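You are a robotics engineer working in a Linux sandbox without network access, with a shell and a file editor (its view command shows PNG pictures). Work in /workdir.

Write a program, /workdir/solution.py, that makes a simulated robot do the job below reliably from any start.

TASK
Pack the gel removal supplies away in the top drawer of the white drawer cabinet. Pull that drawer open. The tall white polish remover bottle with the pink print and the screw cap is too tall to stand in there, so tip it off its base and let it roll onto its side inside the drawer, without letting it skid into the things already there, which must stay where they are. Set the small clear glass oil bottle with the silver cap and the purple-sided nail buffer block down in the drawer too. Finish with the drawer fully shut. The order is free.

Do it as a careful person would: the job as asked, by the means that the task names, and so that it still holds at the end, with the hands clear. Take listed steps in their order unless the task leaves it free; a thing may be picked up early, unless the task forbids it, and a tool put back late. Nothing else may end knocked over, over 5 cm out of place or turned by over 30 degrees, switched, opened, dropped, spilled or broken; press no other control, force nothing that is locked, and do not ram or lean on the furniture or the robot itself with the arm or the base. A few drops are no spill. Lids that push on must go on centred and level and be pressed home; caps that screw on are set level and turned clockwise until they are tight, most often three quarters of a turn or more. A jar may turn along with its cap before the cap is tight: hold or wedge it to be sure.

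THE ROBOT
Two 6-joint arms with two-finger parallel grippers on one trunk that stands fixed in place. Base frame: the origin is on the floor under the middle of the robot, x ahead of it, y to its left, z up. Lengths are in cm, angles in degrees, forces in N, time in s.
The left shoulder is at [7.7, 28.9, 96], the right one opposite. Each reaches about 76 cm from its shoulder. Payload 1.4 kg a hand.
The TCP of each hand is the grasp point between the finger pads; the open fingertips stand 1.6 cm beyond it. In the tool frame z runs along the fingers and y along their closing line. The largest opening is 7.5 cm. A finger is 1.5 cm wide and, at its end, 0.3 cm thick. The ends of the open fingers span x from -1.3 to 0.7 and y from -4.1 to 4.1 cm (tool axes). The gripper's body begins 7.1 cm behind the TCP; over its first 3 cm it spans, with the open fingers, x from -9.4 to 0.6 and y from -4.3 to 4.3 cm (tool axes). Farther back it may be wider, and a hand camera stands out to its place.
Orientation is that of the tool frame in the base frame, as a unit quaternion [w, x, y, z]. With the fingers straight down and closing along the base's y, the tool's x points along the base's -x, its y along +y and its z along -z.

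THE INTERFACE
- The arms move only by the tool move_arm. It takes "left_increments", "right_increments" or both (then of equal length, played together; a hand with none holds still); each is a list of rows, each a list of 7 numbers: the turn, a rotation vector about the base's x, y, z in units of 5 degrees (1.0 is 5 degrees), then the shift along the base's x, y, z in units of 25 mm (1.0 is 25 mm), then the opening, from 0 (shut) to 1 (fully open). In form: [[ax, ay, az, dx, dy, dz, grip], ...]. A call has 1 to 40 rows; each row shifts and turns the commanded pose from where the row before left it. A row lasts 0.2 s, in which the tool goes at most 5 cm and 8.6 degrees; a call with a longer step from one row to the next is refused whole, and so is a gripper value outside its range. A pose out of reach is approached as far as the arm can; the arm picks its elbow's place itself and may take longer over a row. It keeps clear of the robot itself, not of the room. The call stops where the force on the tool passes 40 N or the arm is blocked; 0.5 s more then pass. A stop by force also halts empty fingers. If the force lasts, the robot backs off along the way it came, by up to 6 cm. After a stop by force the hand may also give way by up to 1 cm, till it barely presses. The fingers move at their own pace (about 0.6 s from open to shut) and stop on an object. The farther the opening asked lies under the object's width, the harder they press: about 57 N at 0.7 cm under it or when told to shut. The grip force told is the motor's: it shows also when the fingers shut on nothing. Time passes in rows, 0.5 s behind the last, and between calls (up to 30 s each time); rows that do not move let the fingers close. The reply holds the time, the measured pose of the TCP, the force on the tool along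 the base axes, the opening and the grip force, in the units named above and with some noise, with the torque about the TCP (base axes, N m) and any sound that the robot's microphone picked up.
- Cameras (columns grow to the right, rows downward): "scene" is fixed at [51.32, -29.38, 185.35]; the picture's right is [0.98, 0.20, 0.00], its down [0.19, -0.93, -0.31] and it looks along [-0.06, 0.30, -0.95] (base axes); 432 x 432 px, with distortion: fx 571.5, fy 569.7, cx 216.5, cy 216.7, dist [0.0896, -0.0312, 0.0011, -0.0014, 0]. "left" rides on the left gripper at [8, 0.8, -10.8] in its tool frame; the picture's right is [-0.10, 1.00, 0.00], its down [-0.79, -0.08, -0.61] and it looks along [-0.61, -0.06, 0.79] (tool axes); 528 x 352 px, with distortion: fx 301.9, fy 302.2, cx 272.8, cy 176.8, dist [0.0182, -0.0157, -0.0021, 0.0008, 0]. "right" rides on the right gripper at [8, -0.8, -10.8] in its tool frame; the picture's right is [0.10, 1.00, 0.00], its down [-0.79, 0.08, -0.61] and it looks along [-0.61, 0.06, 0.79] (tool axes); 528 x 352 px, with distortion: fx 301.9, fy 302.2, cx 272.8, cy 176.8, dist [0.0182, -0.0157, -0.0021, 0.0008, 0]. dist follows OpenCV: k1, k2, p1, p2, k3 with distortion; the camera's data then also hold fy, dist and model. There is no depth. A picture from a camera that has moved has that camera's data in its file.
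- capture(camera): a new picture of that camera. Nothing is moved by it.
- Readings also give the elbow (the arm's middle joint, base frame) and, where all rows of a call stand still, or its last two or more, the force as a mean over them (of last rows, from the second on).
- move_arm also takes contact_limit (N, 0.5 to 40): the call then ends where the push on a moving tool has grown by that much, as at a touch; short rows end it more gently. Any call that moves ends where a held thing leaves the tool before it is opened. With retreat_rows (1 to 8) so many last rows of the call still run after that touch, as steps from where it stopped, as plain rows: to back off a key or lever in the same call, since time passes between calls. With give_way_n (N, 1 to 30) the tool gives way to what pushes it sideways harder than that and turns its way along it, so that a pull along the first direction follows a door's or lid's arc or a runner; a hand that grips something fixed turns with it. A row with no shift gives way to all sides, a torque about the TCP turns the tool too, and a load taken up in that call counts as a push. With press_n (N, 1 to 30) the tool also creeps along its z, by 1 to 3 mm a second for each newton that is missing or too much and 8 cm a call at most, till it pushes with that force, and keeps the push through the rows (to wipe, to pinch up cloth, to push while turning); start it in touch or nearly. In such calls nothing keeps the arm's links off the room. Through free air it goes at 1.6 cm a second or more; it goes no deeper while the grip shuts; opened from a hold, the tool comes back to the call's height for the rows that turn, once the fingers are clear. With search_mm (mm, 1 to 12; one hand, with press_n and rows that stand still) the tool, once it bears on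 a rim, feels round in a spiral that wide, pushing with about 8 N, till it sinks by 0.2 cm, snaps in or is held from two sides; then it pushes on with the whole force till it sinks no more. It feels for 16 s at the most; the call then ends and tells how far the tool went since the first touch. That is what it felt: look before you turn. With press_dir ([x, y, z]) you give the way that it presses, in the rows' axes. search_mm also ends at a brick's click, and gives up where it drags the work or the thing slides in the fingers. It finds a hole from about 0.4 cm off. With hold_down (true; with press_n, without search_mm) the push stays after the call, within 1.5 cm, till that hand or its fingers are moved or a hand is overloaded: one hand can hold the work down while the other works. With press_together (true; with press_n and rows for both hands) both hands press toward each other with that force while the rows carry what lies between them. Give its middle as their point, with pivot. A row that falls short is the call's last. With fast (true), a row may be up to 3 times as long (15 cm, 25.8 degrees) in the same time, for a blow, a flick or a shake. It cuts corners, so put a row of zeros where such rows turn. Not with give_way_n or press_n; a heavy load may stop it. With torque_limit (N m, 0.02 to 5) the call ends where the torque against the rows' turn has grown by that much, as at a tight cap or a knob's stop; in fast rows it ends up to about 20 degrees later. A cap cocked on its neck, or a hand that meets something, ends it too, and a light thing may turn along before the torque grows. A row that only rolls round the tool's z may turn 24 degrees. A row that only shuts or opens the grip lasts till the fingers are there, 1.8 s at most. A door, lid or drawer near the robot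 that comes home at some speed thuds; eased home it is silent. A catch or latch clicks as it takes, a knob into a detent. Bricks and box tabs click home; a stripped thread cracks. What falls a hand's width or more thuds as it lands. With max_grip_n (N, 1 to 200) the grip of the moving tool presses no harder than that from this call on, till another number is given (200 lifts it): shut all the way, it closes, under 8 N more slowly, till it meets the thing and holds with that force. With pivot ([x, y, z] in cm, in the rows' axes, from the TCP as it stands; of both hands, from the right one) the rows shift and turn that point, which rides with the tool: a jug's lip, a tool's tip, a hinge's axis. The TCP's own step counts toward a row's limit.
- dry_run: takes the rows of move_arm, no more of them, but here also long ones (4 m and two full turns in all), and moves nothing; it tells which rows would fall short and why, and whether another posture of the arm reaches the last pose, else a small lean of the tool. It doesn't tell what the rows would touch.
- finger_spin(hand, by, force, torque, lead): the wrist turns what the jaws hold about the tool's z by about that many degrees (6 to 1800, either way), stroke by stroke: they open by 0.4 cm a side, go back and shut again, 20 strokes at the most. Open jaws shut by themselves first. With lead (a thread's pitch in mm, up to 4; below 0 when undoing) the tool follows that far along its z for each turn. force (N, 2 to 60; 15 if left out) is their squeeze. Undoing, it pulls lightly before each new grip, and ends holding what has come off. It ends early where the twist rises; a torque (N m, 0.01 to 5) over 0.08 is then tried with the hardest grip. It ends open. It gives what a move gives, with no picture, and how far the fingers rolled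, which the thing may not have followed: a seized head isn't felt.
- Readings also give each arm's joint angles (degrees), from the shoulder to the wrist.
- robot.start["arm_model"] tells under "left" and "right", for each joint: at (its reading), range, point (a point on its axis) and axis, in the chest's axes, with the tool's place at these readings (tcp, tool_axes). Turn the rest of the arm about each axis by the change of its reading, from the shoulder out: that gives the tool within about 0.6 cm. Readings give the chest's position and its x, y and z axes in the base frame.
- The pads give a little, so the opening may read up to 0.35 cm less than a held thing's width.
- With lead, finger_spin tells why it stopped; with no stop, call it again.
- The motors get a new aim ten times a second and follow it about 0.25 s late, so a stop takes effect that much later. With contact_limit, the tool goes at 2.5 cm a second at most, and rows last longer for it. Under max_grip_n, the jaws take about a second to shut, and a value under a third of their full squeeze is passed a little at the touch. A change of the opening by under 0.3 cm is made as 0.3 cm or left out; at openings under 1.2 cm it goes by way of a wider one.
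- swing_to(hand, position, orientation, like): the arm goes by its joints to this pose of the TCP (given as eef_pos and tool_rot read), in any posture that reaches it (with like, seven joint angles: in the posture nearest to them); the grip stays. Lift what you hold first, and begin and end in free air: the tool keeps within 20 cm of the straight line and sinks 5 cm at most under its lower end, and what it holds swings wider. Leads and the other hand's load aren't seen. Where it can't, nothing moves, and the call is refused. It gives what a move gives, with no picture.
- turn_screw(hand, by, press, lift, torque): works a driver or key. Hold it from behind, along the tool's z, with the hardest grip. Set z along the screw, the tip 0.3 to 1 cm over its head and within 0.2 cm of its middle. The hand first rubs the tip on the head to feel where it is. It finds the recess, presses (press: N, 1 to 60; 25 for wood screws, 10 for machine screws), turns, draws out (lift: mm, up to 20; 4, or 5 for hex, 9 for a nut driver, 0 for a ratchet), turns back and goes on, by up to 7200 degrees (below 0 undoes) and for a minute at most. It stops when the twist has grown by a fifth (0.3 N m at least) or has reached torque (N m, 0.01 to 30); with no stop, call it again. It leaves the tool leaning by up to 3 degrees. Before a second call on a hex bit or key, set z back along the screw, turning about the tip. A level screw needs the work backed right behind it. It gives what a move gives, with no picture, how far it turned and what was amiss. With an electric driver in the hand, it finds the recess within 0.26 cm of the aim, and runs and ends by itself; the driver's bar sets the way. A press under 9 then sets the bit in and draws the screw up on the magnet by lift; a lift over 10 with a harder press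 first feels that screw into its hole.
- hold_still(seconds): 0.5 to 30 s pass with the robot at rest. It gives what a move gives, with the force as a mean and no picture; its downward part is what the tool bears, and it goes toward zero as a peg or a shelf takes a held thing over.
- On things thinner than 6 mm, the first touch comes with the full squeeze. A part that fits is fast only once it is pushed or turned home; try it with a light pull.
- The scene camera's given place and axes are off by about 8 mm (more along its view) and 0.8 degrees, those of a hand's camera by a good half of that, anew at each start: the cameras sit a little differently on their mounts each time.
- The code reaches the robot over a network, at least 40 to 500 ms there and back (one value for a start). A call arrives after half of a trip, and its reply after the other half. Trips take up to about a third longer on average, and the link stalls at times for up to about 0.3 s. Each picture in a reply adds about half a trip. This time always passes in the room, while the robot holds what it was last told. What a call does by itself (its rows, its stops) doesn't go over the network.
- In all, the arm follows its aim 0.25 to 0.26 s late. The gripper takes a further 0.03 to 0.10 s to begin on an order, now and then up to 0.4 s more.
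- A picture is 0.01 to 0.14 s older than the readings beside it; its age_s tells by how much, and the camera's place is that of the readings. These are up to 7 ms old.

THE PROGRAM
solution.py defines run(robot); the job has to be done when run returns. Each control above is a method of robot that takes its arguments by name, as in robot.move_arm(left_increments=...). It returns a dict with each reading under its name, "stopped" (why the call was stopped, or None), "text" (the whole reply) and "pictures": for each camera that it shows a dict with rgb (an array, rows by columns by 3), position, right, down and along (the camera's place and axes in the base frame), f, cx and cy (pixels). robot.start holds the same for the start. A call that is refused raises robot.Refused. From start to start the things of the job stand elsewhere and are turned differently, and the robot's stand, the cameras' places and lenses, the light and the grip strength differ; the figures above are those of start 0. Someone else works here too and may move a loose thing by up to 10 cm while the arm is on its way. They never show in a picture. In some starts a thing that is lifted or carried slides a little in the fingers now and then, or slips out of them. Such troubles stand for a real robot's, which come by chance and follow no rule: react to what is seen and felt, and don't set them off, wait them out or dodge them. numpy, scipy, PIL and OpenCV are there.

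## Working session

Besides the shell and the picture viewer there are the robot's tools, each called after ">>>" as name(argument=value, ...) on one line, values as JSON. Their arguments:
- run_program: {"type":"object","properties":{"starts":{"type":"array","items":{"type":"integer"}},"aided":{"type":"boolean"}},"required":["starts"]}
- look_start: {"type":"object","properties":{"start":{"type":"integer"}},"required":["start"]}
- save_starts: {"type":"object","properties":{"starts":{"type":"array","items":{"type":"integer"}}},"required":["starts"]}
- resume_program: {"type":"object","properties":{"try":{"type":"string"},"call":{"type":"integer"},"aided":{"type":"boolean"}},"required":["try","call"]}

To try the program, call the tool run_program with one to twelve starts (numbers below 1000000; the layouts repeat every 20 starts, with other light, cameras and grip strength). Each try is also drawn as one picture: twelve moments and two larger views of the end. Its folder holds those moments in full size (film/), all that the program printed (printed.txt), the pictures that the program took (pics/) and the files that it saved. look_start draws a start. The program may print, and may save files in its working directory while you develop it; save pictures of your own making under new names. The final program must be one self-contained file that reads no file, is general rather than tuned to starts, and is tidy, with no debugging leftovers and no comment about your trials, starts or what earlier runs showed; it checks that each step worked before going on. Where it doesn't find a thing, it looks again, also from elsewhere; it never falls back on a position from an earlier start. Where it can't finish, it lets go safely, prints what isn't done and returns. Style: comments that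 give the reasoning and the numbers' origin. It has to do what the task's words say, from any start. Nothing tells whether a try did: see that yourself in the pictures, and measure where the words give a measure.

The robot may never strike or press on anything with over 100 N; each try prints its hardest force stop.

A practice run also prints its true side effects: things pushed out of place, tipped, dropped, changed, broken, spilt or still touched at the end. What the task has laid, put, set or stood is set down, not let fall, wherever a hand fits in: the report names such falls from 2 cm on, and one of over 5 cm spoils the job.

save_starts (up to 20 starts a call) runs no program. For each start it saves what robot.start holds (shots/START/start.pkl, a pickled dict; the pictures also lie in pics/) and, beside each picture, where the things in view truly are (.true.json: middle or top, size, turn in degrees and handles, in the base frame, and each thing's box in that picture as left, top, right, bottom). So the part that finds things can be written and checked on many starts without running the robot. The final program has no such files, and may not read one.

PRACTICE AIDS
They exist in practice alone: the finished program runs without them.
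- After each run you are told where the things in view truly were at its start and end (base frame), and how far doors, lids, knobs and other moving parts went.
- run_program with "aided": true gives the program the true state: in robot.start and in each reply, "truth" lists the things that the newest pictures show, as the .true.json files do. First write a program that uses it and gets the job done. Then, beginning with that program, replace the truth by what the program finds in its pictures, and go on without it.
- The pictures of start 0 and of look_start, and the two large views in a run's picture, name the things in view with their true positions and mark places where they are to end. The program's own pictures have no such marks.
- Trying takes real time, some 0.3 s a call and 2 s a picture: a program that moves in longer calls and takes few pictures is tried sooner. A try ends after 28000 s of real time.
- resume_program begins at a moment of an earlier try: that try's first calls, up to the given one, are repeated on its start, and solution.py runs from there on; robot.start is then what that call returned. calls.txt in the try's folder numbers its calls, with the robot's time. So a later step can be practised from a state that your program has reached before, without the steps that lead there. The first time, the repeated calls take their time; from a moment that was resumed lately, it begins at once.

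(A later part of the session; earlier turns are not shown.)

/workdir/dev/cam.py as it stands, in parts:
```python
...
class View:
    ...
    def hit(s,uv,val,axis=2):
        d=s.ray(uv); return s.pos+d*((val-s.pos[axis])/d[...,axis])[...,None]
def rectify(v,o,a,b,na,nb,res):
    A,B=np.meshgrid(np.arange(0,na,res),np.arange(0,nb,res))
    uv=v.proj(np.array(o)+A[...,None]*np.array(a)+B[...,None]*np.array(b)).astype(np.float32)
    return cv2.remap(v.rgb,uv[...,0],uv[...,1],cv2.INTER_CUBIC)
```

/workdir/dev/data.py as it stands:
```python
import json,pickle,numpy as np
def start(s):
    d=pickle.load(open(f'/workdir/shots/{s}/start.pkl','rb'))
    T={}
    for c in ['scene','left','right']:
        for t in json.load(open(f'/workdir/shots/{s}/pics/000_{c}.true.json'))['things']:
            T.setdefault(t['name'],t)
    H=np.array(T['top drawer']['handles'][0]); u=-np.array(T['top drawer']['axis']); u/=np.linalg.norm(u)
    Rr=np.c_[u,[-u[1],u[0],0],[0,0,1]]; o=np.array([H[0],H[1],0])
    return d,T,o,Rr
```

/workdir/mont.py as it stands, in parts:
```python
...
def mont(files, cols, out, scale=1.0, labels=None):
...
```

View /workdir/view/a.png

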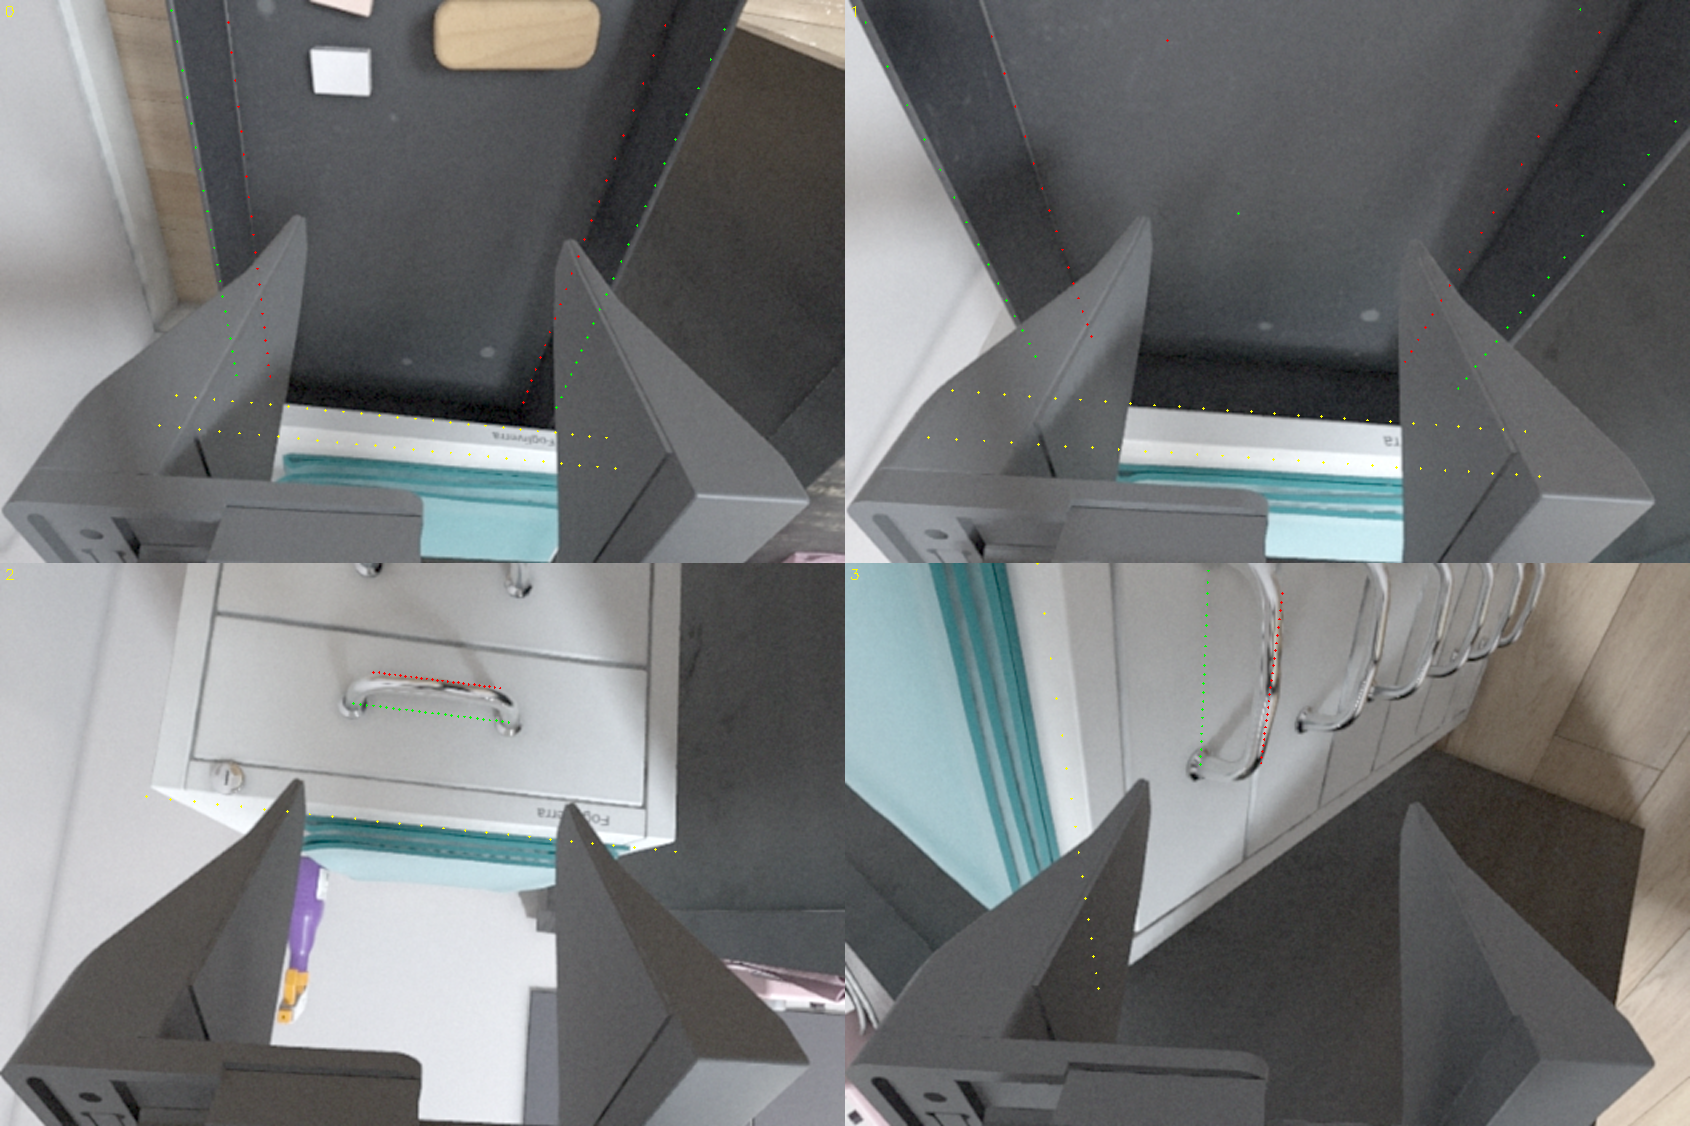

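```bash
cd /workdir
mkdir -p src; cat > src/10_geometry.py <<'E'
import copy
import itertools

import cv2
import numpy as np
from scipy.ndimage import gaussian_filter, map_coordinates
from scipy.optimize import least_squares
from scipy.spatial.transform import Rotation

# --------------------------------------------------------------------------
# Geometry.  Lengths are in cm and angles in degrees throughout.
# --------------------------------------------------------------------------

UP = np.array([0.0, 0.0, 1.0])
HANDS = ("left", "right")


def unit(v):
    v = np.asarray(v, float)
    return v / np.linalg.norm(v, axis=-1, keepdims=True)


def turn(axis, angle):
    """Rotation matrices about the axis 0, 1 or 2 (x, y, z); angle may be an array."""
    a = np.radians(np.asarray(angle, float))
    i, j = (axis + 1) % 3, (axis + 2) % 3
    R = np.zeros(a.shape + (3, 3))
    R[..., axis, axis] = 1
    R[..., i, i] = R[..., j, j] = np.cos(a)
    R[..., j, i] = np.sin(a)
    R[..., i, j] = -np.sin(a)
    return R


def from_rotvec(v):
    return Rotation.from_rotvec(np.array(v, float), degrees=True).as_matrix()


def to_rotvec(R):
    return Rotation.from_matrix(R).as_rotvec(degrees=True)


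def apply(R, v):
    """R @ v over stacks of matrices and vectors."""
    return (R @ np.asarray(v, float)[..., None])[..., 0]


def heading(angle):
    a = np.radians(angle)
    return np.stack([np.cos(a), np.sin(a), np.zeros_like(a)], -1)


def bearing(v):
    return np.degrees(np.arctan2(v[..., 1], v[..., 0]))


def wrap(angle, period=360.0):
    return (angle + period / 2) % period - period / 2


def leaning(tilt, towards, roll=0.0):
    """Tool whose fingers point down, swung by tilt towards a compass bearing.

    Without roll the fingers close along a level line and the camera trails.
    """
    return turn(2, towards) @ turn(1, 180.0 - np.asarray(tilt, float)) @ turn(2, roll)


def grid(*axes):
    """All combinations of the given values, as one flat array per axis."""
    return [g.ravel() for g in np.meshgrid(*[np.asarray(a, float) for a in axes], indexing="ij")]


E
cat > src/20_arm.py <<'E'
# --------------------------------------------------------------------------
# The arms.  Link lengths are those of robot.start["arm_model"].
# --------------------------------------------------------------------------

SHOULDER_Z = 96.0
SHOULDER_OUT = 2.0                          # from the first joint's axis to the second's
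UPPER_ARM = 26.4
FOREARM = np.hypot(24.5, 6.0)
FOREARM_KINK = np.degrees(np.arctan2(6.0, 24.5))
WRIST_LINK = 7.4
WRIST_TO_TCP = np.array([4.4, 0.0, 16.63])  # tool axes
FLANGE = turn(1, 90.0)                      # the tool's axes with the arm pointing ahead

# Joints as used here: bearing, shoulder, elbow, wrist pitch, wrist swing, roll.
# The elbow stays 15 degrees short of straight, where the arm would lose control of its reach.
JOINT_LOW = np.array([-140.0, -88.0, FOREARM_KINK + 15.0, -88.0, -88.0, -118.0])
JOINT_HIGH = np.array([140.0, 118.0, 175.0, 88.0, 88.0, 118.0])


class Arm:
    """Closed-form kinematics of one arm, over stacks of poses (base frame)."""

    def __init__(self, start, hand):
        self.hand = hand
        self.side = 1.0 if hand == "left" else -1.0
        foot = np.add(start["arm_model"][hand]["point"][0], start["chest position"])
        self.foot = np.array([foot[0], foot[1], SHOULDER_Z])

    def forward(self, q):
        """TCP, tool axes, and the points shoulder, elbow, wrist pitch axis, wrist."""
        q = np.asarray(q, float)
        out = heading(q[..., 0])

        def link(length, from_vertical):
            a = np.radians(from_vertical)[..., None]
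            return length * (np.sin(a) * out + np.cos(a) * UP)

        pitch = q[..., 1] + q[..., 2] + q[..., 3]
        shoulder = self.foot + SHOULDER_OUT * out
        elbow = shoulder + link(UPPER_ARM, q[..., 1])
        knuckle = elbow + link(FOREARM, q[..., 1] + q[..., 2] - FOREARM_KINK)
        wrist = knuckle + link(WRIST_LINK, pitch)
        R = turn(2, q[..., 0]) @ turn(1, pitch - 90) @ turn(2, q[..., 4]) @ turn(0, q[..., 5]) @ FLANGE
        return wrist + R @ WRIST_TO_TCP, R, (shoulder, elbow, knuckle, wrist)

    def inverse(self, p, R):
        """Joints for a pose, and how many degrees they stay inside their limits (below 0: out of reach)."""
        wrist = p - R @ WRIST_TO_TCP - self.foot
        way = bearing(wrist)
        M = turn(2, -way) @ R @ FLANGE.T
        swing = np.degrees(np.arcsin(np.clip(M[..., 1, 0], -1, 1)))
        droop = np.arctan2(-M[..., 2, 0], M[..., 0, 0])
        roll = np.degrees(np.arctan2(-M[..., 1, 2], M[..., 1, 1]))
        x = np.hypot(wrist[..., 0], wrist[..., 1]) - SHOULDER_OUT - WRIST_LINK * np.cos(droop)
        z = wrist[..., 2] + WRIST_LINK * np.sin(droop)
        cosine = (x * x + z * z - UPPER_ARM ** 2 - FOREARM ** 2) / (2 * UPPER_ARM * FOREARM)
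        bend = np.arccos(np.clip(cosine, -1, 1))
        lift = np.degrees(np.arctan2(x, z) - np.arctan2(FOREARM * np.sin(bend), UPPER_ARM + FOREARM * np.cos(bend)))
        elbow = np.degrees(bend) + FOREARM_KINK
        pitch = wrap(np.degrees(droop) + 90 - lift - elbow)
        q = np.stack(np.broadcast_arrays(way, lift, elbow, pitch, swing, roll), -1)
        return q, np.minimum(q - JOINT_LOW, JOINT_HIGH - q).min(-1)

    def balls(self, q, gap):
        """The arm as balls: centres, radii, and how many of the first ones are fingertips.

        The hand's measures are those of the data sheet and of its outline in the cameras.
        """
        p, R, (shoulder, elbow, knuckle, wrist) = self.forward(q)
        tips, hand = [], []
        for s in (-1, 1):
            y = s * gap / 2
            tips += [(x, y + s * 0.2, 1.3, 0.3) for x in (-1.0, 0.4)]
            tips += [(x, y + s * 0.35, 0.0, 0.4) for x in (-2.2, -1.0, 0.3)]
            hand += [(x, y + s * 0.6, -2.0, 0.7) for x in (-3.7, -1.9, 0.0)]
            hand += [(x, y + s * 0.9, -4.3, 1.0) for x in (-6.0, -3.2, -0.3)]
            hand += [(x, y + s * 1.2, -6.4, 1.4) for x in (-8.3, -5.6, -3.0, -0.6)]
        hand += [(x, y, -8.7, 1.6) for x in (-7.9, -4.4, -0.9) for y in (-3.0, 0.0, 3.0)]
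        hand += [(-4.4, 0.0, z, 3.1) for z in (-11.5, -14.5, -17.5)]
        hand += [(x, 0.0, -12.0, 0.7) for x in (0.5, 2.0, 3.5, 5.0, 6.5)]      # the camera's stalk
        hand += [(8.7, 0.8 * self.side, -11.7, 1.9)]                            # the camera
        local = np.array(tips + hand)
        centres = [p[..., None, :] + local[:, :3] @ np.swapaxes(R, -1, -2)]
        radii = list(local[:, 3])
        motor = np.cross(unit(wrist - knuckle), np.cross(UP, heading(np.asarray(q)[..., 0])))
        links = [(wrist + 6.8 * motor, 4.3), (knuckle + 3.0 * motor, 4.0)]
        links += [(knuckle + f * (elbow - knuckle), 4.2) for f in np.linspace(0, 1, 6)]
        links += [(elbow + f * (shoulder - elbow), 4.2) for f in (0.2, 0.4)]
        centres += [c[..., None, :] for c, _ in links]
        radii += [r for _, r in links]
        return np.concatenate(centres, -2), np.array(radii), len(tips)


E
cat > dev/t7.py <<'E'
import sys; sys.path[:0]=['dev','.']
exec(open('src/10_geometry.py').read()+open('src/20_arm.py').read())
from data import start
np.set_printoptions(precision=1,suppress=True,linewidth=200)
d,T,o,Rr=start(0)
for h in HANDS:
    A=Arm(d,h); R=Rotation.from_quat(np.roll(d[h+'_tool_rot'],-1)).as_matrix()
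    q,m=A.inverse(np.array(d[h+'_eef_pos']),R); print(q,m,d[h+'_joint angles'],A.forward(q)[0],A.forward(q)[2][1],d[h+'_elbow'])
def boxes(pull):
    B=[(-27.5,60,22.5,140,0,76),(3.8,52,-18,18,0,69),(7,50,-18,18,0,71.5),(3.8-pull,6-pull,-15.6,15.6,55.5,66.3),(-0.6-pull,4-pull,-6,6,60,61.5),(6-pull,4,14,14.6,56,63.4),(6-pull,4,-14.6,-14,56,63.4)]
    B+=[(11.3-pull,14.9-pull,-0.8,8.8,56,60),(10.8-pull,18.5-pull,-8.4,-4.6,56,58)]
    return np.array(B)
def clear(A,q,gap,o,Rr,B,floor):
    c,r,nt=A.balls(q,gap); c=(c-o)@Rr
    dd=np.maximum(B[:,0::2]-c[...,None,:],c[...,None,:]-B[:,1::2])
    s=(np.linalg.norm(np.maximum(dd,0),axis=-1)+np.minimum(dd.max(-1),0)).min(-1)-r
    return np.minimum(s.min(-1),(c[...,nt:,2]-r[nt:]-floor).min(-1)+0.7)
pull=float(sys.argv[1])
for s in [5,2,0,11,3,15]:
    d,T,o,Rr=start(s); B=boxes(pull)
    rows=[]
    for v in np.arange(11,-12,-3.):
        line='%4.0f '%v
        for h,z,gap,tmax in [('left',65,6.5,60),('left',62.4,4,60),('left',58.3,4.5,42),('right',58.3,4.5,42)]:
            A=Arm(d,h)
            for u in np.arange(9-pull,0,2.):
                t,a=grid(np.arange(0,tmax+1,5),np.arange(-180,180,10)); R=leaning(t,a); p=o+Rr@[u,v,z]
                q,m=A.inverse(p,R); ok=m>4
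                if ok.any(): ok[ok]=clear(A,q[ok],gap,o,Rr,B,56.55)>1.2
                line+=str(int(t[ok].min()//10)) if ok.any() else '.'
            line+='  '
        rows.append(line)
    print(s,'base',(-o@Rr)[:2],'bottle L / oil cap L / buffer L / buffer R'); print('\n'.join(rows))
E
python3 dev/t7.py 35
```

```text
[-32.6  18.2  81.2  80.3   0.3 -32.4] 7.7189678443070875 [32.6, 18.3, 0.0, 81.1, 80.3, 90.3, 32.4] [31.6 10.9 98.9] [ 14.7  24.5 121.1] [14.7, 24.4, 121.12]
[29.1 11.9 89.3 78.4  0.5 28.9] 9.559143980413296 [29.1, 12.0, 0.0, 89.3, 78.5, 89.5, 28.9] [ 30.2 -14.   98.9] [ 12.5 -26.4 121.8] [12.51, -26.4, 121.82]
5 base [-64.   8.] bottle L / oil cap L / buffer L / buffer R
  11 ..0000.......  ...000.......  .............  .............  
   8 0000000222334  0..1000223334  .....1223....  ......222334.  
   5 0000002223344  0...102233345  ......2233...  ....00022233.  
   2 0000022233445  0...122333445  ......23.....  ....000022334  
  -1 0001223334456  01.2223344556  ......33.....  .....00002233  
  -4 112223334456.  11222334455..  .............  .....00002233  
  -7 22233344556..  .223334455...  .............  ......0000223  
 -10 ..3344456....  .3344456.....  .............  ......4000...  
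2 base [-64.  13.] bottle L / oil cap L / buffer L / buffer R
  11 ..00.........  ...0.........  .............  .....0.......  
   8 0000022233445  0..1122233445  .............  ....000122334  
   5 0000222334455  0...223334456  ......33.....  ....000012234  
   2 112223334455.  1....33344.6.  ......3......  ....000002233  
  -1 22223334455..  .3.33344556..  .............  .....00000223  
  -4 3233344556...  .33344456....  .............  .....00000223  
  -7 .3344455.....  .44445.......  .............  ......0000123  
 -10 ..45556......  ..55.........  .............  ......40000..  
0 base [-64.  18.] bottle L / oil cap L / buffer L / buffer R
  11 .............  .............  .............  .....00......  
   8 0002223344456  1....233445..  .............  ....000002234  
   5 12223334456..  .....33455...  .............  ....000001223  
   2 3223334456...  .......5.....  .............  ....000000223  
  -1 .33344556....  ....445......  .............  .....00000223  
  -4 .444555......  .5445........  .............  .....00000123  
  -7 ..5556.......  .............  .............  ......0000023  
 -10 .............  .............  .............  ......40000..  
11 base [-69.  28.] bottle L / oil cap L / buffer L / buffer R
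  11 .............  .............  .............  .....0.......  
   8 ..46.6.......  .............  .............  ....000022334  
   5 ..56.........  .............  .............  ....000022334  
   2 .............  .............  .............  ....000022334  
  -1 .............  .............  .............  .....00012234  
  -4 .............  .............  .............  .....00012234  
  -7 .............  .............  .............  ......1022334  
 -10 .............  .............  .............  ......404....  
3 base [-59.   8.] bottle L / oil cap L / buffer L / buffer R
  11 ..000000.....  ...000000....  ......00.....  .....00......  
   8 0000000000223  0..1000002223  ....000002234  ....000002234  
   5 0000000002233  0...000022233  ....001122334  ....000001223  
   2 0000000222334  0...000222334  .....1122334.  ....000000023  
  -1 0000002223344  0161102223344  ......22334..  .....00000023  
  -4 0000222333445  0000222333445  .......334...  .....00000023  
  -7 1022223334455  1022233344556  .......4.....  ......0000013  
 -10 ..2233444556.  .223334455...  .............  ......400000.  
15 base [-59.  18.] bottle L / oil cap L / buffer L / buffer R
  11 ..0000000000.  .0.0000000000  ......0000000  .............  
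   8 0000000000000  02.2000000000  ....000000004  .............  
   5 0000000000000  0...000000000  .....00000004  .............  
   2 0000000000000  0...000000000  .....00000004  .............  
  -1 0000000000000  0060000000000  .....00000004  .............  
  -4 0000000000000  0000000000000  .....00000004  .............  
  -7 0000000000000  0000000000002  ......0000124  .............  
 -10 ..00000000014  .000000000012  .....4440044.  .............  
```

```bash
cd /workdir
cat > dev/t8.py <<'E'
import sys; sys.path[:0]=['dev','.']
from cam import *; from data import start; from mont import mont
outs=[]
for s in [4,13,15,10,6]:
    d,T,o,Rr=start(s); v=View(d['pictures']['scene'])
    m=(255*(rectify(v,[-25,55,89],[1,0,0],[0,-1,0],60,110,0.2)[...,::-1]/255.)**.6).astype(np.uint8).copy()
    for x in range(-20,35,10): cv2.line(m,(int((x+25)/.2),0),(int((x+25)/.2),900),(0,0,255) if x else (0,255,0),1)
    for y in range(-50,60,10): cv2.line(m,(0,int((55-y)/.2)),(900,int((55-y)/.2)),(0,0,255) if y else (0,255,0),1)
    outs.append(m)
mont(outs,5,'view/a.png')
d,T,o,Rr=start(3); v=View(d['pictures']['right']); print('wall',(v.hit([[199,50],[208,200]],0)-o)@Rr)
d,T,o,Rr=start(2); v=View(d['pictures']['scene']); print('wall',(v.hit([[20,70],[240,38]],0)-o)@Rr)
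exec(open('src/10_geometry.py').read()+open('src/20_arm.py').read())
np.set_printoptions(precision=1,suppress=True,linewidth=200)
d,T,o,Rr=start(0);A=Arm(d,'right')
q=np.array([40.9,75.5,134.7,-69.3,-26.9,-55.8]); print(A.forward(q)[0],A.forward(q)[2]); c,r,_=A.balls(q,1.1); print(np.c_[c,r][-10:])
R=leaning(12,0,90); q,m=A.inverse(np.array([24.7,-18.9,61.7]),R); print(q,m); R=leaning(12,0,-90); q,m=A.inverse(np.array([24.7,-18.9,61.7]),R); print(q,m); c,r,_=A.balls(q,1.1); print(np.c_[c,r][-10:])
E
python3 -W ignore dev/t8.py; grep 'out of reach' runs/004_start0/printed.txt | sed -n 1p | cut -c150-
```

```text
wall [[ -6.78868619 -58.25248853   0.        ]
 [ 62.64000042 -57.62523663   0.        ]]
wall [[ 41.61032854 -54.84928542   0.        ]
 [-33.27032893 -56.39807363   0.        ]]
[ 36.9 -17.5  60.9] (array([  7.5, -28.7,  96. ]), array([ 26.8, -12. , 102.6]), array([ 21.4, -16.6,  78.4]), array([ 25. , -13.6,  72.7]))
[[ 29.  -10.1  77.    4.3]
 [ 23.2 -15.1  80.3   4. ]
 [ 21.4 -16.6  78.4   4.2]
 [ 22.5 -15.7  83.3   4.2]
 [ 23.6 -14.8  88.1   4.2]
 [ 24.7 -13.8  92.9   4.2]
 [ 25.8 -12.9  97.8   4.2]
 [ 26.8 -12.  102.6   4.2]
 [ 23.  -15.3 101.3   4.2]
 [ 19.1 -18.7 100.    4.2]]
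[ 23.8  62.1 155.3 -48.4  -4.8 113.3] 4.689687985975951
[ 45.5  57.3 144.6 -30.4  -8.5 -45.1] 30.41702100383648
[[ 26.   -9.7  79.    4.3]
 [ 22.6 -13.2  85.7   4. ]
 [ 20.5 -15.3  85.3   4.2]
 [ 21.  -14.8  90.3   4.2]
 [ 21.5 -14.3  95.3   4.2]
 [ 22.  -13.7 100.3   4.2]
 [ 22.5 -13.2 105.3   4.2]
 [ 23.  -12.7 110.3   4.2]
 [ 19.9 -15.9 107.4   4.2]
 [ 16.8 -19.1 104.6   4.2]]
ch, approached as far as the arm can: row 1 (row 1: the arm would meet the robot's body; short by 1.0 cm and 0.0 degrees)"]
```

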